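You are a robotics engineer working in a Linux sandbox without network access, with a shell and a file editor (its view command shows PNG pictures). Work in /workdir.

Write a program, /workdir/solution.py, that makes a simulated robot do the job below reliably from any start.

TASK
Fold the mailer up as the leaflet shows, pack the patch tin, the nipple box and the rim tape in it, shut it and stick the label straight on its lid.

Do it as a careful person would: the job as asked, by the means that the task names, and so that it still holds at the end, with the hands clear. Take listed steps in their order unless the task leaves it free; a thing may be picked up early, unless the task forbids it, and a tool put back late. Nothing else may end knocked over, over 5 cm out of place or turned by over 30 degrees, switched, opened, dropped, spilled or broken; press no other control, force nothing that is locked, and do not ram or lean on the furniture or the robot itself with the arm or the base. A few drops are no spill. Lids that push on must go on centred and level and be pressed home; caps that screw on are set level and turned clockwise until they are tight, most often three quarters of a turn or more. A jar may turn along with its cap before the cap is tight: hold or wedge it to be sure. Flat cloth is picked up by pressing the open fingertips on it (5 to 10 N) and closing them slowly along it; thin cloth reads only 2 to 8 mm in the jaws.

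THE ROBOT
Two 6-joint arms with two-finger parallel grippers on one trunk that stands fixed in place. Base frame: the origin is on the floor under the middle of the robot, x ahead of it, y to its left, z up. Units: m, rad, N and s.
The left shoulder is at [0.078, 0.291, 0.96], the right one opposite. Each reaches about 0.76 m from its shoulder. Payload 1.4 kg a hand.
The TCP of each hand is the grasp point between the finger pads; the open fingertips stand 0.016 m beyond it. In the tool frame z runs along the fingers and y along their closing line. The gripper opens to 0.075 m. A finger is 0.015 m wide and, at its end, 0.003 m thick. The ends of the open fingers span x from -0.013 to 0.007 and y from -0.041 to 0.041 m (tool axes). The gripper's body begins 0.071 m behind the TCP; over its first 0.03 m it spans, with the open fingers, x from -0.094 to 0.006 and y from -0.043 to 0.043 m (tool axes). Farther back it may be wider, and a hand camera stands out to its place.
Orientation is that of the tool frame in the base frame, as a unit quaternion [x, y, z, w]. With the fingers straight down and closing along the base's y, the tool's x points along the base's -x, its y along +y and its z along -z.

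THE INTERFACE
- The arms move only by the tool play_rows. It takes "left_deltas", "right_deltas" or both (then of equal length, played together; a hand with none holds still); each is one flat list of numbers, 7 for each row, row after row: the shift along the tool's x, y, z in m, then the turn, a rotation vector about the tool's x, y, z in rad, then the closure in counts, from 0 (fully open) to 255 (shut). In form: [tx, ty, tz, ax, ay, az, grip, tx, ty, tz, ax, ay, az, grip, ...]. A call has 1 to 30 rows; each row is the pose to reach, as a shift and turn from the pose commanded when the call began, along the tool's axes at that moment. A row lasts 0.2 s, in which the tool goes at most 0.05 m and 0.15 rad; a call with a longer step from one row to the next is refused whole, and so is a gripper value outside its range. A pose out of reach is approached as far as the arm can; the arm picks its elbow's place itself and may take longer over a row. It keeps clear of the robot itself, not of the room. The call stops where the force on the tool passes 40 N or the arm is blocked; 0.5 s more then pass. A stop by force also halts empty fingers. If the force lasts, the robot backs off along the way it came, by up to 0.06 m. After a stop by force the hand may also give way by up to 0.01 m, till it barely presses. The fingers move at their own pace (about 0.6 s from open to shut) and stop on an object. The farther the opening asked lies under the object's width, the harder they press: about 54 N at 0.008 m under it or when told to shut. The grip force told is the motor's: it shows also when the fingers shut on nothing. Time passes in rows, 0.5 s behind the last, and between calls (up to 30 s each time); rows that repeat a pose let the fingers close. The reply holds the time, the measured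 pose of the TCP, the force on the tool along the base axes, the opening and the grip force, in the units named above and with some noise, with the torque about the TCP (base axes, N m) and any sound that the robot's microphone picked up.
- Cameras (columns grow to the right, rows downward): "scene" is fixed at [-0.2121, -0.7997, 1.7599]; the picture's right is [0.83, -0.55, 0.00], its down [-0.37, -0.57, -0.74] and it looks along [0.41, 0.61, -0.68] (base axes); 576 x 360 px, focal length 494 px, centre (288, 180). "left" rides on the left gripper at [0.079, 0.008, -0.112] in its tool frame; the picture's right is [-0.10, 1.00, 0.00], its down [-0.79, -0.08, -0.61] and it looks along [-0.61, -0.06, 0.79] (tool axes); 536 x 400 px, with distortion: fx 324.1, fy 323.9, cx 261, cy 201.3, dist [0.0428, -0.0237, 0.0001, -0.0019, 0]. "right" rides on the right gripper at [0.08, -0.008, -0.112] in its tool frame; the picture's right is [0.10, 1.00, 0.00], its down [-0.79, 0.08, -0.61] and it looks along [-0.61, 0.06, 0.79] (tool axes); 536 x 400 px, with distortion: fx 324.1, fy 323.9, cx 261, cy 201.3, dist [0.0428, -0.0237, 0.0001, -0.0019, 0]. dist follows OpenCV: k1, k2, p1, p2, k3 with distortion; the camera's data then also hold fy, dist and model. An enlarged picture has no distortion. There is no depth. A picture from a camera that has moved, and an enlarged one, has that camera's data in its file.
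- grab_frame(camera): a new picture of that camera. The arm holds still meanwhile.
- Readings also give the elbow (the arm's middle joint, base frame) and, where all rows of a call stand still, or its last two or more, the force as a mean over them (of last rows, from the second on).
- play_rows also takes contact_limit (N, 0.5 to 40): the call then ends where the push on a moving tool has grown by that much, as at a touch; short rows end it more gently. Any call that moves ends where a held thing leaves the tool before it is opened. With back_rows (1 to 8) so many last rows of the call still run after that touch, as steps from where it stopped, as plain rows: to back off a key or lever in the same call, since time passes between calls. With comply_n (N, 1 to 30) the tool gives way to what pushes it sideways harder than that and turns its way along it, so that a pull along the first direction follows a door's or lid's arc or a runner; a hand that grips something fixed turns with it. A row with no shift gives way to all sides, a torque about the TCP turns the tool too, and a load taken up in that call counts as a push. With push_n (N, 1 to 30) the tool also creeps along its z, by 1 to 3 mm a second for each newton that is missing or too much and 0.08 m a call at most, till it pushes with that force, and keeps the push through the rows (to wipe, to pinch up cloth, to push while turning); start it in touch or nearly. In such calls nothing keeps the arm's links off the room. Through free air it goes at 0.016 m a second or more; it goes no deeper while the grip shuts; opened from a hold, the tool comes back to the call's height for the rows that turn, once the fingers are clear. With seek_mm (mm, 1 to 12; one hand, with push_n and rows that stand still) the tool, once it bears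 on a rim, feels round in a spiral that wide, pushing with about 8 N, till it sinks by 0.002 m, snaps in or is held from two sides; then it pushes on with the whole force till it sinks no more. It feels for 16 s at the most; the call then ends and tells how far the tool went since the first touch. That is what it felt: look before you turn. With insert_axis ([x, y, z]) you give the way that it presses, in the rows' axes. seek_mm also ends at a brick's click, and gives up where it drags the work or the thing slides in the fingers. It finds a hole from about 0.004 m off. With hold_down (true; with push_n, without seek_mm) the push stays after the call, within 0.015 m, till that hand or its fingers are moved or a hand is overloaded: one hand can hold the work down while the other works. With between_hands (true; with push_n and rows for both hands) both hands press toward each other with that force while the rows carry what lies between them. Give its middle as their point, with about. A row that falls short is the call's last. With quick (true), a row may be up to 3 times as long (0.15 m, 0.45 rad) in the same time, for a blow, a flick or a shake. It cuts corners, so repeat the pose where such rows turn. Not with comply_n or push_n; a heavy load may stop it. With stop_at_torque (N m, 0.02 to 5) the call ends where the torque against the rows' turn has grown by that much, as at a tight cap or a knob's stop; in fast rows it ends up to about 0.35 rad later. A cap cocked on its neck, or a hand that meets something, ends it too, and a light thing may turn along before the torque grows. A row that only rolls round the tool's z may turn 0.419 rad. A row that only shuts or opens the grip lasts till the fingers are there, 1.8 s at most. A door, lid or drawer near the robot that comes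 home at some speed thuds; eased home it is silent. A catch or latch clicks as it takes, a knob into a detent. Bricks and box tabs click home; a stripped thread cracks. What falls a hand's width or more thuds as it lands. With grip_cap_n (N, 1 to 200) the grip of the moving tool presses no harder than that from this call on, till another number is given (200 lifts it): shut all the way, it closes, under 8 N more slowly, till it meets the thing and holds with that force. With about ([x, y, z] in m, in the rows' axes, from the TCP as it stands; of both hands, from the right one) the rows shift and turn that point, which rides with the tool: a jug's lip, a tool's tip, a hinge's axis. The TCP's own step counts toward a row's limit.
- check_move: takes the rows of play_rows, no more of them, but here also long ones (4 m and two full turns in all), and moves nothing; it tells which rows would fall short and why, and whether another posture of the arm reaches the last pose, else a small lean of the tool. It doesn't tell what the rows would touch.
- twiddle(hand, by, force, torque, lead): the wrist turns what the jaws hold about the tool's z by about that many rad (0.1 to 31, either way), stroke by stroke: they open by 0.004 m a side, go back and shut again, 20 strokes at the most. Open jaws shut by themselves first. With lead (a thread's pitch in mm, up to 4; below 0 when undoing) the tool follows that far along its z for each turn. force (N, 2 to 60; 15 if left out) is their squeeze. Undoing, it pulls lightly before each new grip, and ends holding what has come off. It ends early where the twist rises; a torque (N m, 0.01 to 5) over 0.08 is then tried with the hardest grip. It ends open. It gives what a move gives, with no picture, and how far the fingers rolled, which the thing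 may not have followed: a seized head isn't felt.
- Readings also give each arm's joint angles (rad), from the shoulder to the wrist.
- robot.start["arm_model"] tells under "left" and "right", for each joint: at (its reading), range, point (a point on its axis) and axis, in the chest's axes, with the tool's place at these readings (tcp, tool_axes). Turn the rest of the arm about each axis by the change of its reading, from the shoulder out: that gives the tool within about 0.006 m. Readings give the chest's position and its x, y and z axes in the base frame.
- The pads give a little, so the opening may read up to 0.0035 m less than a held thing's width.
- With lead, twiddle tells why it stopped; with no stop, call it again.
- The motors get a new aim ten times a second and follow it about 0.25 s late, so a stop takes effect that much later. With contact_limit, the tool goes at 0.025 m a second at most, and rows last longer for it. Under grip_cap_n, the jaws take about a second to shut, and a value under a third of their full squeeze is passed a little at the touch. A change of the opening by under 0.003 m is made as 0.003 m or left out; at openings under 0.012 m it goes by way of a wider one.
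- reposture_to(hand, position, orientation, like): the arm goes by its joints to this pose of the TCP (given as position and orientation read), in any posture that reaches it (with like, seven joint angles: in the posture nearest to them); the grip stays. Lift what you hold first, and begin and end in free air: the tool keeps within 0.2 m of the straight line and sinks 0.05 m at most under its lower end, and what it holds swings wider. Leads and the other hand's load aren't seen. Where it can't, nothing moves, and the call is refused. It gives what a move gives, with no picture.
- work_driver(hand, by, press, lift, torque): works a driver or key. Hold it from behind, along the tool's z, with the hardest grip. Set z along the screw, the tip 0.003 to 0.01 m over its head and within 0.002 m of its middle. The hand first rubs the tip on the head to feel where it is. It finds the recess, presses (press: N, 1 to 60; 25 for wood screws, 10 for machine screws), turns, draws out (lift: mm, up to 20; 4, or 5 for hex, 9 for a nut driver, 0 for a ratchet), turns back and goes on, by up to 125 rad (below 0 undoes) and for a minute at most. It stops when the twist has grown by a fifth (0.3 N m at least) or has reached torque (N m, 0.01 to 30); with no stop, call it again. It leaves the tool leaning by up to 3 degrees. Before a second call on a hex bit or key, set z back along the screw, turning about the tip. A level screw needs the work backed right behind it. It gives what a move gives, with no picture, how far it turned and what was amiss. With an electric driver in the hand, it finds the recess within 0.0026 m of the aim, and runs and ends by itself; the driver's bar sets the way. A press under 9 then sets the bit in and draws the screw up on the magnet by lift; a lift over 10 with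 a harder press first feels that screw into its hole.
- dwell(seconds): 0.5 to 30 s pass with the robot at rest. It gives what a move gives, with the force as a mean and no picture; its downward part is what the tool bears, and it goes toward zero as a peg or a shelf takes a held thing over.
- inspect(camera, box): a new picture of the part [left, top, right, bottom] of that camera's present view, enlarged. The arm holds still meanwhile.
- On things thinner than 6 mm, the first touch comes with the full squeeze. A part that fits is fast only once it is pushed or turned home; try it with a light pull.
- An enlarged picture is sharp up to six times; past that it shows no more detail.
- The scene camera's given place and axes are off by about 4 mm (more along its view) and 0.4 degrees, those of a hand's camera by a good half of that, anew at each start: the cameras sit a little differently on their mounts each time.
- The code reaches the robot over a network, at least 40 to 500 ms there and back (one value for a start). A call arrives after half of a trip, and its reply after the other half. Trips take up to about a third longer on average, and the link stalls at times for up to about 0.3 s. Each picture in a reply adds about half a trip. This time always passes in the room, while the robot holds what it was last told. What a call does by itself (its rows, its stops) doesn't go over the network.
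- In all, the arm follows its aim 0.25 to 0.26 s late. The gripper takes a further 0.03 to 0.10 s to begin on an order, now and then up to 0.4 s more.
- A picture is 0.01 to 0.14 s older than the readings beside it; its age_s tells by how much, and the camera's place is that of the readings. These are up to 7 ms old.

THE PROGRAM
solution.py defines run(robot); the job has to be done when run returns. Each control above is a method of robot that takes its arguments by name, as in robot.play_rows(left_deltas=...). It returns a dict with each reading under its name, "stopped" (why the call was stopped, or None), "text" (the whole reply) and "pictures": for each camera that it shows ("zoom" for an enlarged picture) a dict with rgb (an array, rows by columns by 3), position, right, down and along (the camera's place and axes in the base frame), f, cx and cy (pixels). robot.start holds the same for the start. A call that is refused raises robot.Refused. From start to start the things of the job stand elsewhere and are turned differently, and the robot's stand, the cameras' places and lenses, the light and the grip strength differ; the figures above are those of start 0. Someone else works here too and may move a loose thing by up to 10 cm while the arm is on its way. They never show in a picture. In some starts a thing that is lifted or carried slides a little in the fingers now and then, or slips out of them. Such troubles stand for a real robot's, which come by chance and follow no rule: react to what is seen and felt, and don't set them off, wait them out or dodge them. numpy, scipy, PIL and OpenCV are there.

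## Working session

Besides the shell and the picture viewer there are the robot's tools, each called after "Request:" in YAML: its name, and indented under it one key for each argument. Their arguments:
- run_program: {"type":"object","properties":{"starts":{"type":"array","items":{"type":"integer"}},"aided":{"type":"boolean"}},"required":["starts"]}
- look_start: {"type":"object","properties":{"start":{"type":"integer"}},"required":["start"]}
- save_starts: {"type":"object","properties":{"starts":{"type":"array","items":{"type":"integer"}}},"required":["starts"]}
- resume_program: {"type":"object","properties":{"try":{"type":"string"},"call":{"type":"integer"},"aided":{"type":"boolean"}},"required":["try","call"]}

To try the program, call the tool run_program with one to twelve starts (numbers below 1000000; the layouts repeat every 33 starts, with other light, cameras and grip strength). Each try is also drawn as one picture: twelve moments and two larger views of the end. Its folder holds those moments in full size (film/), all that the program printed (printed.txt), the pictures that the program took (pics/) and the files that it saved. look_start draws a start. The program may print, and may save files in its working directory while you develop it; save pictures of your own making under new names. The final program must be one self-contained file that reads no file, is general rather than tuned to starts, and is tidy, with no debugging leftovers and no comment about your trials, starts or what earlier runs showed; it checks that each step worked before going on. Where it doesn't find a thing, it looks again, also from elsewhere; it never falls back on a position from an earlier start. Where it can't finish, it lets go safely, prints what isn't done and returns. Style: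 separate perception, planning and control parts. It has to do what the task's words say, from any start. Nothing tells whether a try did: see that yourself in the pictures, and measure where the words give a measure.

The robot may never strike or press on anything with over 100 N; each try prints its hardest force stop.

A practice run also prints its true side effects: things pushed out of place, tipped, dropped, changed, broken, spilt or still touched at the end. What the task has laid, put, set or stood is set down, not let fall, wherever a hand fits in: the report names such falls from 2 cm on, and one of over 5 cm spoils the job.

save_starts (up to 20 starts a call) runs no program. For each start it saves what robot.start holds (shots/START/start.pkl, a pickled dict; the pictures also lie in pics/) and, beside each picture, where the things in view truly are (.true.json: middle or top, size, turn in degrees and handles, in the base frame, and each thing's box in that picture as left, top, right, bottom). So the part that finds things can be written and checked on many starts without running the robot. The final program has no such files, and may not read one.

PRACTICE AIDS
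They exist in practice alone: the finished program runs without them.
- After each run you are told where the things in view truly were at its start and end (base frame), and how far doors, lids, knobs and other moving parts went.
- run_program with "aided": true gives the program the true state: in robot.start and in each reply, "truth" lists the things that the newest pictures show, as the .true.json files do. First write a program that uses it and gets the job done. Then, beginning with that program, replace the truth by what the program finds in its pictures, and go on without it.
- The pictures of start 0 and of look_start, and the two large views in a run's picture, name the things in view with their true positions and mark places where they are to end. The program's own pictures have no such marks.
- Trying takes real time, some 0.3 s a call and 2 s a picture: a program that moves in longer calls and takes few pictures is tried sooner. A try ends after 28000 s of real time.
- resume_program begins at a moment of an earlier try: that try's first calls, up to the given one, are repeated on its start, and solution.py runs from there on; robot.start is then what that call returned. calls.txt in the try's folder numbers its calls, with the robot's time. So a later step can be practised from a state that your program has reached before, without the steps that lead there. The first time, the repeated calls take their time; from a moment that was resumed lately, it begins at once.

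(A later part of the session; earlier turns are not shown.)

```bash
cd /workdir && cat p/a_geo.py p/b_arm.py p/c_model.py p/d_space.py
```

```text
"""Folds a mailer, packs three spares in it, shuts it and labels it.

Parts: geometry, models (arm, mailer, free space), control, perception, planning, and the job itself.
Lengths are in metres; fold angles are in degrees, all other angles in radians.
"""
import contextlib
import itertools
from functools import partial

import cv2
import numpy as np
from scipy.spatial.transform import Rotation

MM = 0.001
EX, EY, EZ = np.eye(3)


class Trouble(Exception):
    """A step did not work out."""


# ---------------------------------------------------------------- geometry (all of it takes arrays of things)

def vec(*parts):
    return np.stack(np.broadcast_arrays(*parts), -1).astype(float)


def dot(a, b):
    return np.sum(a * b, -1)


def norm(a):
    return np.linalg.norm(a, axis=-1)


def unit(a):
    return np.asarray(a, float) / (norm(a)[..., None] + 1e-12)


def sind(degrees):
    return np.sin(np.radians(degrees))


def cosd(degrees):
    return np.cos(np.radians(degrees))


def rot(turn):
    turn = np.asarray(turn, float)
    return Rotation.from_rotvec(turn.reshape(-1, 3)).as_matrix().reshape(turn.shape[:-1] + (3, 3))


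def rotvec(R):
    return Rotation.from_matrix(R.reshape(-1, 3, 3)).as_rotvec().reshape(R.shape[:-2] + (3,))


def pose(position=(0, 0, 0), R=np.eye(3)):
    position = np.asarray(position, float)
    T = np.zeros(np.broadcast_shapes(position.shape[:-1], R.shape[:-2]) + (4, 4))
    T[..., :3, :3], T[..., :3, 3], T[..., 3, 3] = R, position, 1
    return T


def shift(x=0.0, y=0.0, z=0.0):
    return pose(vec(x, y, z))


def turn(axis, degrees):
    return pose(R=rot(np.radians(degrees)[..., None] * axis))


def inv(T):
    R = np.swapaxes(T[..., :3, :3], -1, -2)
    return pose(-(R @ T[..., :3, 3:])[..., 0], R)


def place(T, point):
    """One point for each pose."""
    return (T[..., :3, :3] @ np.asarray(point, float)[..., None])[..., 0] + T[..., :3, 3]


def apply(T, points):
    """A list of points for each pose."""
    return points @ np.swapaxes(T[..., :3, :3], -1, -2) + T[..., None, :3, 3]


def twist(x):
    return pose(x[..., :3], rot(x[..., 3:]))


def untwist(T):
    return np.concatenate([T[..., :3, 3], rotvec(T[..., :3, :3])], -1)


def axes(z, toward):
    """The orientation with this z whose x leans toward the given direction."""
    z = unit(z)
    x = unit(toward - z * dot(np.asarray(toward, float), z)[..., None])
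    z = np.broadcast_to(z, x.shape)
    return np.stack([x, np.cross(z, x), z], -1)


def heading(T):
    return np.degrees(np.arctan2(T[..., 1, 0], T[..., 0, 0]))


def wrap(degrees, period=360):
    return (degrees + period / 2) % period - period / 2


def gap(A, B):
    """Distance and angle between poses."""
    x = untwist(inv(A) @ B)
    return norm(x[..., :3]), norm(x[..., 3:])


def blend(A, B, share):
    return A @ twist(np.asarray(share, float)[..., None] * untwist(inv(A) @ B))


def grid(*ranges):
    """All combinations of the values, as one array for each range."""
    return np.array(list(itertools.product(*ranges)), float).reshape(-1, len(ranges)).T


def rim_points(polygon, step):
    """Points along a closed polygon's sides, and each side's direction."""
    points, ways = [], []
    for a, b in zip(polygon, np.roll(polygon, -1, 0)):
        count = max(1, round(norm(b - a) / step))
        points += [a + (b - a) * (i + 0.5) / count for i in range(count)]
        ways += [unit(b - a)] * count
    return np.array(points), np.array(ways)


def inside(polygon, points):
    """Which of the plane points lie within the polygon."""
    result = np.zeros(points.shape[:-1], bool)
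    x, y = points[..., 0], points[..., 1]
    for (ax, ay), (bx, by) in zip(polygon, np.roll(polygon, -1, 0)):
        if ay != by:
            result ^= ((ay > y) != (by > y)) & (x < ax + (y - ay) * (bx - ax) / (by - ay))
    return result


def block_points(T, size, step=0.015):
    """Points on the top and sides of a block that stands on the origin of T."""
    points = grid(*[np.linspace(-s / 2, s / 2, max(2, round(s / step) + 1)) for s in size]).T
    outer = (np.abs(points[:, :2]) > np.array(size[:2]) / 2 - 1e-6).any(1) | (points[:, 2] > size[2] / 2 - 1e-6)
    return apply(T, points[outer] + [0, 0, size[2] / 2])


def settle(misses, x, soft, rounds=3):
    """Least squares that heeds misses beyond `soft` less and less; gives the solution and its misses."""
    for _ in range(rounds):
        miss = misses(x)
        J, step = np.stack([(misses(x + 1e-6 * e) - miss) / 1e-6 for e in np.eye(len(x))], 1), 0 * x
        weight = np.ones(len(miss))
        for _ in range(15):
            step = -np.linalg.solve((J.T * weight) @ J, J.T @ (weight * miss))
            weight = 1 / (1 + ((miss + J @ step) / soft) ** 2)
        x = x + step
    return x, misses(x)


# ---------------------------------------------------------------- model of the arms

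JOINTS = [0, 1, 3, 4, 5, 6]
OPEN = 75 * MM
TIP = np.array([1, 0, 16]) * MM

# An arm's errors: joint zeros, camera mount (shift, turn), foot shift, foot tilt.
ERROR_MEAN = np.array([0, -6, 5, 7, 0, 0, 0.3, 0, 3.4, 2, 1, 0, 4, 0, -1.5, 0, -17]) / 1000
ERROR_MIRRORED = np.array([-2, 0, 0, 0, 2, 5, 0, 0, 0, 0, 0, 0, 0, 0.7, 0, 10, 0]) / 1000
ERROR_SPREAD = np.array([15, 12, 10, 35, 40, 40, 2.2, 2.2, 2.7, 4, 4, 4, 4, 3, 3, 5, 5]) / 1000
FLEX = np.array([1.0, 0.2, 13.5, 15, -10]) / 1000
MASSES = np.array([1.2, 0.9, 0.4, 0.4, 0.8])
STIFFNESS = np.array([250, 220, 95, 18, 13, 10])


class Linkage:
    """Closed-form kinematics. Angles: swing, lift, elbow, wrist pitch, wrist side, roll."""

    def __init__(self, model, chest):
        points = apply(chest, np.array(model["point"])[JOINTS])
        ways = unit(np.array(model["axis"])[JOINTS] @ chest[:3, :3].T)
        u, _, vt = np.linalg.svd(np.array(model["tool_axes"]).T)
        tool = chest @ pose(model["tcp"], u @ vt)
        along = np.linalg.lstsq(np.stack([ways[4], -ways[5]], 1), points[5] - points[4], rcond=None)[0][0]
        wrist = points[4] + along * ways[4]
        self.wrist = place(inv(tool), wrist)
        self.foot = points[0]
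        self.shoulder = np.array([norm((points[1] - points[0])[:2]), points[1][2]])
        self.links = norm(np.array([points[2] - points[1], points[3] - points[2], wrist - points[3]]))
        mirror = np.sign(ways[0][2])
        signs = np.array([mirror, 1, 1, 1, mirror, mirror])
        zeros = np.array([0, 0, 0.24, -0.24, np.pi / 2, 0])
        self.limits = np.sort((np.array(model["range"])[JOINTS] - zeros[:, None]) * signs[:, None], 1)

    @staticmethod
    def plane(swing):
        ahead = vec(np.cos(swing), np.sin(swing), 0)
        return ahead, np.cross(EZ, ahead), lambda a: np.sin(a)[..., None] * ahead + np.cos(a)[..., None] * EZ

    def forward(self, q):
        """The tool's pose; the places of shoulder, elbow, knuckle and wrist; the axes of the last five joints."""
        ahead, left, along = self.plane(q[..., 0])
        pitches = np.cumsum(q[..., 1:4], -1)
        joints = [self.foot * [1, 1, 0] + self.shoulder[0] * ahead + self.shoulder[1] * EZ]
        for i in range(3):
            joints.append(joints[-1] + self.links[i] * along(pitches[..., i]))
        across = along(pitches[..., 2] + np.pi / 2)
        z = np.cos(q[..., 4:5]) * along(pitches[..., 2]) - np.sin(q[..., 4:5]) * left
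        R = axes(z, np.cos(q[..., 5:]) * across + np.sin(q[..., 5:]) * np.cross(z, across))
        return pose(joints[3] - R @ self.wrist, R), np.stack(joints, -2), np.stack([left, left, left, across, z], -2)

    def inverse(self, T):
        """Angles for the poses; one that is too far gets an elbow angle below zero."""
        x, z, wrist = T[..., :3, 0], T[..., :3, 2], place(T, self.wrist)
        swing = np.arctan2(wrist[..., 1] - self.foot[1], wrist[..., 0] - self.foot[0])
        ahead, left, along = self.plane(swing)
        pitch = np.arctan2(dot(z, ahead), z[..., 2]) % (2 * np.pi)
        span = wrist - self.links[2] * along(pitch) - self.foot * [1, 1, 0] - self.shoulder[0] * ahead - self.shoulder[1] * EZ
        upper, lower = self.links[:2]
        cosine = (dot(span, span) - upper ** 2 - lower ** 2) / (2 * upper * lower)
        elbow = np.arccos(np.clip(cosine, -1, 1))
        lift = (np.arctan2(dot(span, ahead), span[..., 2]) + 1) % (2 * np.pi) - 1
        lift = lift - np.arctan2(lower * np.sin(elbow), upper + lower * np.cos(elbow))
        across = along(pitch + np.pi / 2)
        return vec(swing, lift, elbow - np.maximum(cosine - 1, 0), pitch - lift - elbow,
                   -np.arcsin(np.clip(dot(z, left), -1, 1)), np.arctan2(dot(np.cross(across, x), z), dot(across, x)))

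    def room(self, q):
        """How far (rad) the postures stay from the limits and from a stretched elbow or a wrist turned square."""
        room = np.minimum(q - self.limits[:, 0], self.limits[:, 1] - q)
        room[..., 2] = np.minimum(room[..., 2], (q[..., 2] - 0.25) / 2)
        room[..., 4] -= 0.15
        return room.min(-1)


class Arm:
    """One arm: what it was told, what it reads, and where its hand truly is."""

    def __init__(self, side, start):
        self.side = side
        self.sign = 1 if side == "left" else -1
        self.linkage = Linkage(start["arm_model"][side], pose(start["chest position"], np.array(start["chest axes"]).T))
        self.errors = self.usual_errors()
        self.mount = None
        self.read(start)
        self.aim_q = self.q
        self.opening = OPEN

    def usual_errors(self):
        return ERROR_MEAN + self.sign * ERROR_MIRRORED

    def read(self, reply):
        R = Rotation.from_quat(reply[self.side + "_orientation"]).as_matrix()
        self.q = self.linkage.inverse(pose(reply[self.side + "_position"], R))
        self.force = np.array(reply[self.side + "_wrist_force"])
        self.width = reply[self.side + "_grip_width"]
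        self.squeeze = reply[self.side + "_grasp_force"]

    def bend(self, q, errors):
        """What the links' angles have beyond the motors' readings."""
        T, joints, ways = self.linkage.forward(q)
        hand = place(T, self.linkage.wrist + [0.02, 0, 0.05])[..., None, :]
        centres = np.concatenate([(joints[..., :2, :] + joints[..., 1:3, :]) / 2, joints[..., 2:, :], hand], -2)
        moments = np.cumsum((centres * MASSES[:, None])[..., ::-1, :], -2)[..., ::-1, :]
        levers = moments - np.cumsum(MASSES[::-1])[::-1, None] * joints[..., [0, 1, 2, 3, 3], :]
        sag = FLEX * -9.81 * np.cross(ways, levers)[..., 2]
        return errors[:6] + np.concatenate([0 * sag[..., :1], sag], -1)

    def footing(self, errors):
        R, foot = rot([errors[15], errors[16], 0]), self.linkage.foot
        return pose(foot - R @ foot + errors[12:15], R)

    def true(self, q, errors=None):
        errors = self.errors if errors is None else errors
        return self.footing(errors) @ self.linkage.forward(q + self.bend(q, errors))[0]

    def camera(self, q, errors=None):
        errors = self.errors if errors is None else errors
        return self.true(q, errors) @ self.mount @ twist(errors[6:12])

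    def solve(self, T):
        """Motor angles that put the hand truly at the poses."""
        links = self.linkage.inverse(inv(self.footing(self.errors)) @ T)
        return links - self.bend(links, self.errors)

    def pushing(self, T, force, point=TIP):
        """The aims that make a point of the hand push with this force while it is held up at the poses."""
        q = self.solve(T)
        near = place(self.linkage.forward(q[..., None, :] + 1e-6 * np.eye(7, 6))[0], np.asarray(point)[..., None, :])
        return self.true(q + dot(near[..., :6, :] - near[..., 6:, :], np.asarray(force)[..., None, :]) / 1e-6 / STIFFNESS)

    @property
    def at(self):
        return self.true(self.q)

    @property
    def aim(self):
        return self.true(self.aim_q)


# ---------------------------------------------------------------- model of the mailer
# Its frame: x to its right, y to its back, z up, from the middle of the base panel.
# A panel's frame: x from its crease outward, y out of its inner face, z along the crease.

CARD = 3 * MM
SIDES = (1, -1)


class Panel:
    def __init__(self, parent, crease, outward, outline):
        self.parent = parent
        out = vec(*outward, 0)
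        self.flat = pose(vec(*crease, 0) * MM, np.stack([out, EZ, np.cross(out, EZ)], 1))
        shape = apply(inv(self.flat), vec(*np.array(outline).T, 0) * MM)[:, [0, 2]]
        self.shape = shape if cv2.contourArea(shape.astype(np.float32) * 1000, True) > 0 else shape[::-1]
        self.length, self.low, self.high = shape[:, 0].max(), shape[:, 1].min(), shape[:, 1].max()
        face = grid(np.arange(shape[:, 0].min() + 0.008, self.length, 0.012), np.arange(self.low + 0.008, self.high, 0.012)).T
        self.points = self.lift(np.vstack([rim_points(self.shape, 0.008)[0], face[inside(self.shape, face)]]))

    @staticmethod
    def lift(points, height=0.0):
        return vec(points[..., 0], height, points[..., 1])


def cut_blank():
    """The die line in mm. Panels at the sides are named with their side: 1 right, -1 left."""
    def whole(half):
        return half + [(-x, y) for x, y in half[::-1] if x]

    panels = {
        "base": Panel(None, (0, 0), (1, 0), whole([(88.2, -56.5), (88.2, 56.5)])),
        "front": Panel("base", (0, -56.5), (0, -1),
                       whole([(84.8, -56.5), (84.8, -129.2), (11, -129.2), (9.3, -123.4), (5.3, -119.5), (0, -118.2)])),
        "back": Panel("base", (0, 56.5), (0, 1), whole([(84.8, 56.5), (84.8, 129.2)])),
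        "lid": Panel("back", (0, 129.2), (0, 1), whole([(76.6, 129.2), (76.6, 237.5)])),
        "flap": Panel("lid", (0, 237.5), (0, 1),
                      whole([(71.9, 237.5), (71.9, 283), (70.5, 291), (65.4, 299), (58, 303.8), (50, 305.3)]))}
    ear = [(84.8, 60), (132, 60), (136, 64), (136, 111), (111, 125.2), (84.8, 127)]
    wing = [(76.6, 131.8), (87, 133.3), (94.2, 135.8), (107.5, 143), (117.5, 151.6), (129.2, 164.2), (139.5, 178.3),
            (139.5, 209.5), (76.6, 231.5)]
    strips = {"outer": [(88.2, 56.4), (93, 57.7), (161.3, 57.7)], "top": [(161.3, 53.5), (168, 53.3)],
              "inner": [(168, 53.3), (237, 50.5), (237, 41), (239.5, 38.5), (239.5, 21), (237, 18.5)]}
    for side in SIDES:
        for wall, end in (("front", -1), ("back", 1)):
            panels[wall + " ear", side] = Panel(wall, (84.8 * side, 88 * end), (side, 0), np.array(ear) * [side, end])
        panels["wing", side] = Panel("lid", (76.6 * side, 194), (side, 0), np.array(wing) * [side, 1])
        parent = "base"
        for name, half in strips.items():
            outline = np.array(half + [(x, -y) for x, y in half[::-1]]) * [side, 1]
            panels[name, side] = Panel(parent, (half[0][0] * side, 0), (side, 0), outline)
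            parent = name, side
    return panels


PANELS = cut_blank()
CREASES = list(PANELS)[1:]
SLOT = np.array([(78.6, 18.5), (78.6, 41), (83.4, 41), (83.4, 18.5)]) * MM
LINKS = {name: inv(PANELS[PANELS[name].parent].flat) @ PANELS[name].flat for name in CREASES}


class Mailer:
    """The mailer's pose and fold angles."""

    def __init__(self, T, angles=None):
        self.T = T
        self.angles = angles or dict.fromkeys(CREASES, 0.0)

    def __getitem__(self, name):
        return self.angles[name]

    def bent(self, changes, T=None):
        return Mailer(self.T if T is None else T, {**self.angles, **changes})

    def frames(self):
        frames = {"base": self.T @ PANELS["base"].flat}
        for name in CREASES:
            frames[name] = frames[PANELS[name].parent] @ LINKS[name] @ turn(EZ, self.angles[name])
        return frames

    def frame(self, name):
        if name == "base":
            return self.T @ PANELS["base"].flat
        return self.crease(name) @ turn(EZ, self.angles[name])

    def crease(self, name):
        """The panel's frame as if it were not folded."""
        return self.frame(PANELS[name].parent) @ LINKS[name]

    def points(self):
        return self.parted([])[1]

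    def parted(self, names):
        """Points on these panels, and points on all others."""
        points = {name: apply(frame, PANELS[name].points) for name, frame in self.frames().items()}
        return [np.vstack([np.zeros((0, 3))] + [P for name, P in points.items() if (name in names) == which]) for which in (True, False)]


def kind(name):
    return name if isinstance(name, str) else name[0]

# ---------------------------------------------------------------- model of the free space

STAND_FRONT, STAND_TOP = 0.115, 0.905
LINK_RADIUS = 0.04


def finger_distance(P, opening):
    """Rough signed distance of points in the tool frame from the fingers."""
    x, y, up = P[..., 0], np.abs(P[..., 1]) - opening / 2, 0.016 - P[..., 2]
    slant = np.minimum((-x - 0.0045 - up) * 0.71, (-x + 0.06 - 2.2 * up) * 0.41)
    outer = y - 0.003 - np.maximum(0.17 * up, 0.33 * up - 0.0045)
    return np.maximum.reduce([-up, up - 0.08, x - 0.0065, -x - 0.094, slant, 0.04 * up - y, outer])


def body_distance(P, opening):
    """Rough signed distance of points in the tool frame from the gripper's body, its motor and the camera."""
    x, y, z = P[..., 0], np.abs(P[..., 1]), P[..., 2]
    plate = np.maximum.reduce([np.abs(x + 0.044) - 0.05, y - np.maximum(0.043, opening / 2 + 0.024), np.abs(z + 0.075) - 0.013])
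    motor = np.maximum(np.hypot(x + 0.044, y) - 0.03, np.abs(z + 0.14) - 0.055)
    camera = np.maximum.reduce([np.abs(x - 0.042) - 0.057, y - 0.02, np.abs(z + 0.12) - 0.016])
    return np.minimum.reduce([plate, motor, camera])


def link_distance(P, a, b):
    """Distance of points from the arm's link between a and b."""
    way, rel = (b - a)[..., None, :], P - a[..., None, :]
    along = np.clip(dot(rel, way) / dot(way, way), 0, 1)
    return norm(rel - along[..., None] * way) - LINK_RADIUS


def hand_parts(opening):
    """Points on the hand's convex parts, in the tool frame: lower and upper fingers, plate, motor, camera."""
    half = opening / 2 / MM
    wide = max(43, half + 24)
    levels = [grid(xs, np.add(ys, half), [z]).T for xs, ys, z in (((-4.5, 6.5), (0, 3), 16), ((-29, 6.5), (1, 8), -12),
                                                                 ((-56, -25, 6.5), (2, 17), -40), ((-93, -44, 6.5), (3, 22), -54))]
    fingers = [np.vstack(part) * [1, side, 1] for part in (levels[:3], levels[2:]) for side in SIDES]
    plate = grid((-94, -60, -27, 6.5), (-wide, -wide / 2, 0, wide / 2, wide), (-62, -88)).T
    angle, z = grid(np.arange(0, 360, 45), (-110, -135, -160, -190))
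    camera = grid((-15, 25, 65, 99), (-20, 20), (-104, -136)).T
    return [part * MM for part in (*fingers, plate, vec(-44 + 30 * cosd(angle), 30 * sind(angle), z), camera)]


def arm_parts(arm, q, opening):
    """Points on the convex parts of a hand and its arm."""
    joints, T = arm.linkage.forward(q)[1], arm.true(q)
    spine = np.vstack([np.linspace(joints[i], joints[i + 1], count) for i, count in enumerate((6, 7, 3))])
    ball = unit(np.vstack([np.eye(3), -np.eye(3), grid(SIDES, SIDES, SIDES).T])) * LINK_RADIUS
    return [apply(T, part) for part in hand_parts(opening)] + [np.vstack([a + ball, b + ball]) for a, b in zip(spine, spine[1:])]


def arm_points(arm, q, opening):
    return np.unique(np.vstack(arm_parts(arm, q, opening)), axis=0)


class Space:
    """Tells how much clearance postures have from the table, the robot and the things that stand about."""

    def __init__(self, table):
        self.table, self.front = table, 0.0
        self.things = {}

    def fixed(self, without=()):
        return np.vstack([np.zeros((0, 3))] + [points for name, points in self.things.items() if name not in without])

    def own_margin(self, arm, q, T, opening):
        """Clearance from the joints' limits, the table (but for the fingertips) and the robot's stand."""
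        local = np.vstack(hand_parts(opening))
        hand = apply(T, local)
        joints = arm.linkage.forward(q)[1][..., 2:, :]
        stand = lambda P: np.maximum(P[..., 0] - STAND_FRONT, P[..., 2] - STAND_TOP).min(-1)
        low = hand[..., 2] - self.table + np.interp(local[:, 2], [-0.04, -0.012, 0.016], [0, 0.01, 1])
        return np.minimum.reduce([arm.linkage.room(q) * 0.12, low.min(-1), joints[..., 2].min(-1) - self.table - LINK_RADIUS,
                                  stand(hand) - 0.018, stand(joints) - LINK_RADIUS - 0.018])

    @staticmethod
    def hand_margin(T, opening, points, fingers=True):
        """Clearance of the hand from the points."""
        if not len(points):
            return np.full(T.shape[:-2], 1.0)
        local = apply(inv(T).astype(np.float32), points.astype(np.float32))
        distance = body_distance(local, opening)
        return (np.minimum(distance, finger_distance(local, opening)) if fingers else distance).min(-1)

    def arm_margin(self, arm, q, T, opening, points, fingers=True):
        """Clearance of the hand and the forearm from the points."""
        joints, few = arm.linkage.forward(q)[1].astype(np.float32), points[::3].astype(np.float32)
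        links = [link_distance(few, joints[..., i, :], joints[..., i + 1, :]).min(-1, initial=1.0) for i in (1, 2)]
        return np.minimum.reduce([self.hand_margin(T, opening, points, fingers), *links])

    def margin(self, arm, T, opening, points, touched=None, other=None, q=None):
        """The least of all clearances for each pose. The fingers may meet the points in `touched`;
        `other` are points on the other arm."""
        shape = T.shape[:-2]
        T = T.reshape(-1, 4, 4)
        q = arm.solve(T) if q is None else q.reshape(-1, 6)
        result = self.own_margin(arm, q, T, opening)
        for group, fingers, spare in ((other, True, 0.018), (points, True, 0.0), (touched, False, 0.0)):
            alive = np.flatnonzero(result > -0.004)
            for i in (np.array_split(alive, len(alive) // 200 + 1) if group is not None and len(alive) else ()):
                result[i] = np.minimum(result[i], self.arm_margin(arm, q[i], T[i], opening, group, fingers) - spare)
        return result.reshape(shape)

    def route(self, arm, goal, opening, points, other, wanted=0.012):
        """Postures that lead from the arm's aim to the goal posture through free air."""
        def track(*stations):
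            return np.vstack([np.linspace(a, b, 2 + int(np.abs(b - a).max() / 0.05)) for a, b in zip(stations, stations[1:])])

        def clear(q):
            T = arm.true(q)
            margin = np.minimum(self.margin(arm, T, opening, points, other=other, q=q), place(T, TIP)[:, 2] - self.table)
            away = [np.abs(q - q[i]).max(1) * 0.04 for i in (0, -1)]
            return (margin >= np.minimum.reduce([away[0] + margin[0] - 0.003, away[1] + margin[-1] - 0.003, 0 * margin + wanted])).all()

        start, random = arm.aim_q, np.random.default_rng(0)
        if clear(track(start, goal)):
            return [goal]
        ends = arm.true(np.array([start, goal]))
        for count, shares in ((150, (0.5,)), (400, (0.1, 0.9))):
            scale = np.linspace(0.25, 1.5, count)[:, None, None]
            stray = scale * (random.normal(size=(count, len(shares), 6)) * [0.06, 0.06, 0.04, 0.25, 0.25, 0.25] + [0, 0, 0.08, 0, 0, 0])
            middle = arm.true(start + np.array(shares)[:, None] * (goal - start))
            T = pose(middle[..., :3, 3] + stray[..., :3], rot(stray[..., 3:]) @ middle[..., :3, :3])
            q = arm.solve(T)
            free = self.margin(arm, T, opening, points, other=other, q=q).min(1) > wanted
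            for stations in q[free][:60]:
                if clear(track(start, *stations, goal)):
                    return [*stations, goal]
        raise Trouble(f"the {arm.side} hand finds no free way to {np.round(ends[1, :3, 3], 3)}")
```

```bash
cd /workdir && cat p/e_rig.py p/g_eyes.py p/h_plan.py p/j_job.py p/k_fold.py
```

```text
# ---------------------------------------------------------------- control

ROW = 0.2


class Rig:
    """Moves both arms along paths of true hand poses."""

    def __init__(self, robot):
        self.robot = robot
        self.left, self.right = self.arms = [Arm(side, robot.start) for side in ("left", "right")]
        self.heard = ""

    def other(self, arm):
        return self.right if arm is self.left else self.left

    def take(self, reply):
        for arm in self.arms:
            arm.read(reply)
        self.heard = reply["text"]
        return reply["stopped"] or ("out of reach" if "short by" in reply["text"] else None)

    @staticmethod
    def paced(arm, stations, speed, spin):
        """Rows of motor angles along the arm's aim and the stations, at an even pace."""
        q = np.vstack([arm.aim_q, stations])
        q = np.vstack([np.linspace(a, b, 1 + int(np.abs(b - a).max() / 0.04), endpoint=False) for a, b in zip(q, q[1:])] + [q[-1]])
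        T = arm.linkage.forward(q)[0]
        distance, angle = gap(T[:-1], T[1:])
        cost = np.maximum.reduce([distance / speed, angle / spin, np.abs(np.diff(q, axis=0)).max(1) / 0.9, 0 * angle + 1e-6])
        clock = np.r_[0, np.cumsum(cost)]
        ticks = np.linspace(0, clock[-1], 1 + int(np.ceil(clock[-1] / ROW)))[1:]
        return np.stack([np.interp(ticks, clock, joint) for joint in q.T], 1)

    def play(self, tracks, openings=None, **options):
        """Plays rows of motor angles for one arm or both; returns why that stopped early, or None."""
        count = max(len(track) for track in tracks.values())
        for first in range(0, count, 30):
            rows, index = {}, np.arange(first, min(count, first + 30))
            for arm, track in tracks.items():
                q = np.asarray(track)[np.minimum(index, len(track) - 1)]
                opening = np.atleast_1d((openings or {}).get(arm, arm.opening))
                opening = np.clip(opening[np.minimum(index, len(opening) - 1)], 0, OPEN)
                steps = untwist(inv(arm.linkage.forward(arm.aim_q)[0]) @ arm.linkage.forward(q)[0])
                rows[arm.side + "_deltas"] = np.c_[steps, 255 * (1 - opening / OPEN)].ravel().tolist()
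                arm.aim_q, arm.opening = q[-1], float(opening[-1])
            stopped = self.take(self.robot.play_rows(**rows, **options))
            if stopped:
                for arm in tracks:
                    arm.aim_q = arm.q
                return stopped
        return None

    def rows(self, arm, stations, speed=0.08, spin=0.6):
        """Rows that take the hand along straight lines through the poses."""
        T = np.concatenate([arm.aim[None], np.reshape(stations, (-1, 4, 4))])
        distance, angle = gap(T[:-1], T[1:])
        counts = 1 + np.maximum(distance / 0.015, angle / 0.08).astype(int)
        q = arm.solve(np.concatenate([blend(a, b, np.arange(1, n + 1) / n) for a, b, n in zip(T, T[1:], counts)]))
        if arm.linkage.room(q[-1]) < -0.1 or arm.linkage.room(q).min() < -0.15:
            raise Trouble(f"the {arm.side} hand cannot reach {np.round(T[-1, :3, 3], 3)}")
        return self.paced(arm, q, speed, spin)

    def move(self, arm, *stations, speed=0.08, spin=0.6, opening=None, **options):
        rows = self.rows(arm, np.concatenate([np.reshape(T, (-1, 4, 4)) for T in stations]), speed, spin)
        return self.play({arm: rows}, None if opening is None else {arm: opening}, **options)

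    def trim(self, arm, T, within=0.001):
        """Makes up for what the soft joints leave between the hand and the pose; gives that allowance."""
        for _ in range(3):
            miss = arm.solve(T) - arm.q
            if norm(place(arm.at, TIP) - place(T, TIP)) < within and gap(arm.at, T)[1] < 0.02:
                break
            self.play({arm: [arm.aim_q + 0.8 * miss]})
        return arm.aim @ inv(T)

    def swing(self, arm, postures, opening=None):
        """Goes by the joints through free air."""
        return self.play({arm: self.paced(arm, postures, 0.2, 0.68)}, None if opening is None else {arm: opening})

    def grip(self, arm, opening, **options):
        return self.play({arm: [arm.aim_q]}, {arm: opening}, **options)

    def wait(self, seconds):
        self.take(self.robot.dwell(seconds=seconds))


class Eyes:
    """Takes pictures and gives each its camera's true pose and a mask of the arms."""

    def __init__(self, rig):
        self.rig = rig
        self.wide = View(rig.robot.start["pictures"]["scene"])
        self.scene_error = np.eye(4)
        self.scene_doubt = np.r_[0.004, 0.004, 0.008, [0.007] * 3]
        for arm in rig.arms:
            view = View(rig.robot.start["pictures"].get(arm.side) or self.grab(arm.side))
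            arm.mount = inv(arm.linkage.forward(arm.q)[0]) @ view.T

    def grab(self, camera):
        return self.rig.robot.grab_frame(camera=camera)["pictures"][camera]

    def zoom(self, camera, pixels, size):
        """An enlarged picture of the part around these pixels."""
        low, high = pixels.min(0), pixels.max(0)
        half = size * np.clip(((high - low) / size).max() / 2, 0.085, 0.5)
        middle = np.clip((low + high) / 2, half, size - half)
        box = [int(round(value)) for value in (*(middle - half), *(middle + half))]
        return self.rig.robot.inspect(camera=camera, box=box)["pictures"]["zoom"]

    def scene(self, points=None, spare=0.02):
        """The scene camera's picture, enlarged round the points if there are any."""
        if points is None:
            view = View(self.grab("scene"))
        else:
            around = (points[:, None] + spare * np.vstack([np.eye(3), -np.eye(3)])).reshape(-1, 3)
            view = View(self.zoom("scene", self.wide.project(around, self.scene_error @ self.wide.T), self.wide.size))
        view.T, view.doubt = self.scene_error @ view.T, self.scene_doubt
        for arm in self.rig.arms:
            view.hide(arm_parts(arm, arm.q, arm.width), 0.008)
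        return view

    def hand(self, arm):
        view, other = View(self.grab(arm.side)), self.rig.other(arm)
        view.q = arm.linkage.inverse(view.T @ inv(arm.mount))
        view.T = arm.camera(view.q)
        view.hide([apply(arm.true(view.q), part) for part in hand_parts(arm.width)[:5]])
        view.hide(arm_parts(other, other.q, other.width), 0.008)
        return view


# ---------------------------------------------------------------- planning

def leaning(lean, toward, roll):
    """Tool orientations whose wrist leans from the vertical toward a heading, with the camera's side toward another."""
    up = vec(sind(lean) * cosd(toward), sind(lean) * sind(toward), cosd(lean))
    tilt = rot(unit(np.cross(EZ, up)) * np.radians(lean)[..., None])
    return tilt @ axes(-EZ, vec(cosd(roll), sind(roll), 0))


def rest_pose(arm, eye, points):
    """A pose high up on the arm's own side in which it hides the least of these points from the eye."""
    x, y, lean = grid((0.2, 0.26, 0.32), (0.2, 0.3, 0.4, 0.5), (0, 30))
    z, home = 0.99 + lean * 0.002, np.degrees(np.arctan2(arm.linkage.foot[1] - y * arm.sign, arm.linkage.foot[0] - x))
    T = pose(vec(x, y * arm.sign, z), leaning(lean, home, home))
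    q = arm.solve(T)
    joints = np.concatenate([arm.linkage.forward(q)[1], T[:, None, :3, 3]], 1)
    spine = np.linspace(joints[:, :-1], joints[:, 1:], 6, axis=2).reshape(len(T), -1, 1, 3) - eye
    hides = (norm(np.cross(spine, unit(points - eye))) < 0.06).any(1).mean(1)
    return T[np.argmin(hides + 9 * (arm.linkage.room(q) < 0.08) + 0.2 * norm(vec(x - 0.24, y - 0.36, z - 0.99)))]


def viewpoints(arm, target, distances):
    """Hand poses from which its camera looks down at the target."""
    lean, toward, roll, distance = grid((10, 25, 40, 55), np.arange(0, 360, 30), np.arange(0, 360, 30), distances)
    R = leaning(lean, toward, roll)
    sight = R @ unit([-0.5, 0, 0.87])
    return pose(target - sight * distance[:, None] - R @ arm.mount[:3, 3], R)[sight[:, 2] < -0.72]


def survey_poses(space, arm, blank, other, count):
    """Poses as unlike as may be from which a hand sees the flat blank, in the order of a short tour."""
    T = viewpoints(arm, place(blank, [0, 0.03, 0]), (0.27, 0.33))
    hand = apply(T, np.vstack(hand_parts(OPEN)))
    T = T[(hand[..., 2].min(1) > space.table + 0.11) & (hand[..., 0].max(1) < 0.64)]
    T = T[space.margin(arm, T, OPEN, space.fixed(), other=other) > 0.025]
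    q = arm.solve(T)
    apart = norm((q[:, None] - q[None]) * [1, 1, 1, 1.2, 1.5, 0.6])
    chosen = [int(norm(q - arm.aim_q).argmin())]
    while len(chosen) < count:
        chosen.append(int(apart[chosen].min(0).argmax()))
    tours = [[chosen[0], *order] for order in itertools.permutations(chosen[1:])]
    return T[min(tours, key=lambda tour: np.abs(np.diff(q[tour + chosen[:1]], axis=0)).max(1).sum())]

# ---------------------------------------------------------------- the job

TABLE = 0.73


class Bench:
    """What is known of the bench, and the moves and looks that all steps share."""

    def __init__(self, robot):
        self.rig = Rig(robot)
        self.eyes = Eyes(self.rig)
        self.space = Space(TABLE)
        self.planner = Planner(self.space, self.rig.arms)
        self.mailer = self.holder = None

    def others(self, arm):
        other = self.rig.other(arm)
        return arm_points(other, other.aim_q, other.opening)

    def obstacles(self):
        return np.vstack([self.space.fixed()] + ([self.mailer.points()] if self.mailer else []))

    def go(self, arm, T, opening=None):
        """Takes a hand through free air to a pose."""
        widest = max(arm.opening, opening or 0)
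        way = self.space.route(arm, arm.solve(T), widest, self.obstacles(), self.others(arm))
        stopped = self.rig.swing(arm, way, opening)
        if stopped:
            raise Trouble(f"the {arm.side} hand was stopped on its way: {stopped}")

    def rest(self, arm):
        T = rest_pose(arm, self.eyes.wide.T[:3, 3], self.mailer.points()[::8] if self.mailer else self.middle())
        if gap(arm.aim, T)[0] > 0.03:
            self.go(arm, T)

    def middle(self):
        """Points all over the part of the table that both hands reach."""
        return grid(np.linspace(0.22, 0.72, 9), np.linspace(-0.3, 0.35, 11), [self.space.table]).T

    def survey(self):
        """Finds the blank and, from how the cameras see it, the errors of both arms and of the scene camera."""
        rig, eyes = self.rig, self.eyes
        for arm in sorted(rig.arms, key=lambda arm: -arm.sign * arm.aim[1, 3]):
            self.rest(arm)
        blank = Mailer(find_blank(eyes.scene(self.middle(), 0.04), self.space.table)[0][1])
        wide = eyes.scene(blank.points(), 0.04)
        blank = Fit(blank, [wide], doubts(0.03, 4), (25, 16, 10, 6, 4, 3, 2, 2)).mailer
        sightings, tips, fingertips = {arm: [] for arm in rig.arms}, {arm: [] for arm in rig.arms}, {}
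        for arm in rig.arms:
            for T in survey_poses(self.space, arm, blank.T, self.others(arm), 7):
                self.go(arm, T, OPEN)
                view = eyes.hand(arm)
                seen = sight_blank(view, blank, len(sightings[arm]) < 3)
                tips[arm].append(sight_fingertips(view, arm.mount))
                fingertips[arm] = np.ma.median(np.ma.masked_invalid(tips[arm]), 0).filled(np.nan)
                if seen:
                    sightings[arm].append((view, *seen))
                    blank.T, self.misfit = adjust(rig.arms, sightings, fingertips, blank.T)
            self.rest(arm)
        self.debug = sightings, tips
        fit = Fit(blank, [wide], doubts(), (20, 14, 9, 6, 4, 3, 2, 2))
        eyes.scene_error = wide.T @ twist(fit.cameras[0]) @ inv(wide.T) @ eyes.scene_error
        eyes.scene_doubt = np.r_[[0.0003] * 3, [0.0003] * 3]
        self.mailer = blank



class Hands(Bench):
    """The ways to move and bend the card."""

    def planned(self, plan, wish=(0.34, 0.03, -90)):
        """What the plan gives for the mailer where it lies, or else after it was shoved to a better place."""
        for _ in range(4):
            stroke = plan(self.mailer)
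            if stroke:
                return stroke
            self.shove(plan, wish)
        raise Trouble("the hands find no room for the work")

    def shove(self, plan, wish):
        """Slides the mailer to a place near the wished one where the plan has room to spare."""
        rig, slide, mailer = self.rig, Slide(self.mailer, self.space), self.mailer
        places = slide.places(np.array(wish))
        for need, count in ((0.009, 25), (0.006, 60), (0.004, 120)):
            self.planner.need = need
            stroke = first(plan(mailer.bent({}, slide.poses(goal))) and self.planner.shove(mailer, slide.way(goal)) for goal in places[:count])
            self.planner.need = 0.004
            if stroke:
                break
        else:
            raise Trouble("there is no place on the table where the hands reach the work")
        arm, down = stroke.arm, stroke["down"]
        tell("shove", stroke)
        drag = 6 * unit(np.gradient(place(down, TIP), axis=0) * [1, 1, 0]) * np.linspace(0.5, 1, len(down))[:, None]
        self.reach(stroke)
        rig.move(arm, down[0], arm.pushing(down[0], -8 * EZ), speed=0.04)
        rig.move(arm, arm.pushing(down, drag - 8 * EZ), speed=0.06, spin=0.3)
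        state(self, arm, "drag")
        self.mailer = stroke.shapes[-1]
        rig.move(arm, arm.at, shift(z=0.05) @ down[-1])
        self.look()

    def reach(self, stroke):
        """Takes the hand to where the stroke begins; an idle hand that is in its way goes to rest first."""
        arm, T = stroke.arm, stroke.poses
        if self.holder is None and self.space.arm_margin(arm, arm.solve(T), T, max(stroke.openings), self.others(arm)).min() < 0.03:
            self.rest(self.rig.other(arm))
        self.go(arm, T[0], stroke.openings[0])

    @contextlib.contextmanager
    def held(self, hold, force=12):
        """One hand presses the mailer on the table while the other works."""
        rig, arm, T = self.rig, hold.arm, hold["down"][0]
        tell("hold", hold)
        self.reach(hold)
        rig.move(arm, T, arm.pushing(T, -force * EZ), speed=0.04)
        self.holder = arm
        try:
            yield
        finally:
            self.holder = None
            rig.move(arm, T, hold["in"])

    def pinch(self, stroke):
        """Raises a lying panel: it is squeezed between its edge and its crease, and the hand rolls over."""
        rig, arm, roll, span = self.rig, stroke.arm, stroke["roll"], stroke.opening("in")
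        tell("pinch", stroke)
        pivot = min(span / 2 * EY, -span / 2 * EY, key=lambda side: place(roll[-1], side)[2])
        pressed = arm.pushing(roll, -11 * EZ, TIP + pivot * np.r_[0.5, np.ones(len(roll) - 1)][:, None])
        self.reach(stroke)
        rig.move(arm, shift(z=0.004) @ stroke["down"][0], speed=0.05)
        rig.trim(arm, shift(z=0.004) @ stroke["down"][0])
        rig.move(arm, arm.pushing(stroke["down"], -4 * EZ), pressed[0], speed=0.03)
        rig.grip(arm, 0, grip_cap_n=8)
        state(self, arm, "pinched")
        if not rig.move(arm, pressed[1:], spin=0.4):
            state(self, arm, "rolled")
            rig.wait(2)
            rig.move(arm, roll[-1])
        rig.grip(arm, span)
        rig.move(arm, shift(z=0.04) @ arm.aim)
        self.mailer = self.mailer.bent({stroke.panel: 0.47 * stroke.shapes[-1][stroke.panel]})
        self.look()

    def sweep(self, stroke, force=5, linger=6):
        """Pushes a panel over with the shut fingers while the other hand holds the mailer."""
        rig, arm, there = self.rig, stroke.arm, stroke["there"]
        tell("sweep", stroke)
        push = np.array([shape.frame(stroke.panel)[:3, 1] for shape in stroke.shapes[-len(there):]])
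        with self.held(stroke.hold):
            self.reach(stroke)
            rig.trim(arm, stroke["in"][0], 0.002)
            rig.move(arm, stroke["under"], there[0], speed=0.04)
            rig.move(arm, arm.pushing(there, push * force * np.linspace(0.2, 1, len(there))[:, None]), speed=0.06)
            state(self, arm, "swept"); shot(self, "swept")
            rig.wait(linger)
            back = there[:len(there) * 2 // 5:-1]
            rig.move(arm, back, speed=0.1)
            rig.move(arm, back[-1] @ shift(z=-0.07), speed=0.1)
        self.mailer = self.mailer.bent({stroke.panel: 0.57 * stroke.shapes[-1][stroke.panel]})
        self.look()

    def lead(self, stroke, linger=6):
        """Takes a panel by its faces, leads it along the stroke and lets it go."""
        rig, arm = self.rig, stroke.arm
        tell("lead", stroke)
        self.reach(stroke)
        rig.trim(arm, stroke["in"][0], 0.002)
        rig.move(arm, stroke["over"], speed=0.04)
        rig.move(arm, stroke["there"][0], opening=0, grip_cap_n=30, speed=0.03)
        state(self, arm, "shut")
        rig.move(arm, stroke["there"], speed=0.07, spin=0.5)
        state(self, arm, "led"); shot(self, "led")
        rig.wait(linger)
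        rig.move(arm, stroke["back"], speed=0.1)
        rig.grip(arm, stroke.opening("open"))
        rig.move(arm, stroke["out"])
        self.mailer = stroke.shapes[-1]
        self.look()
```

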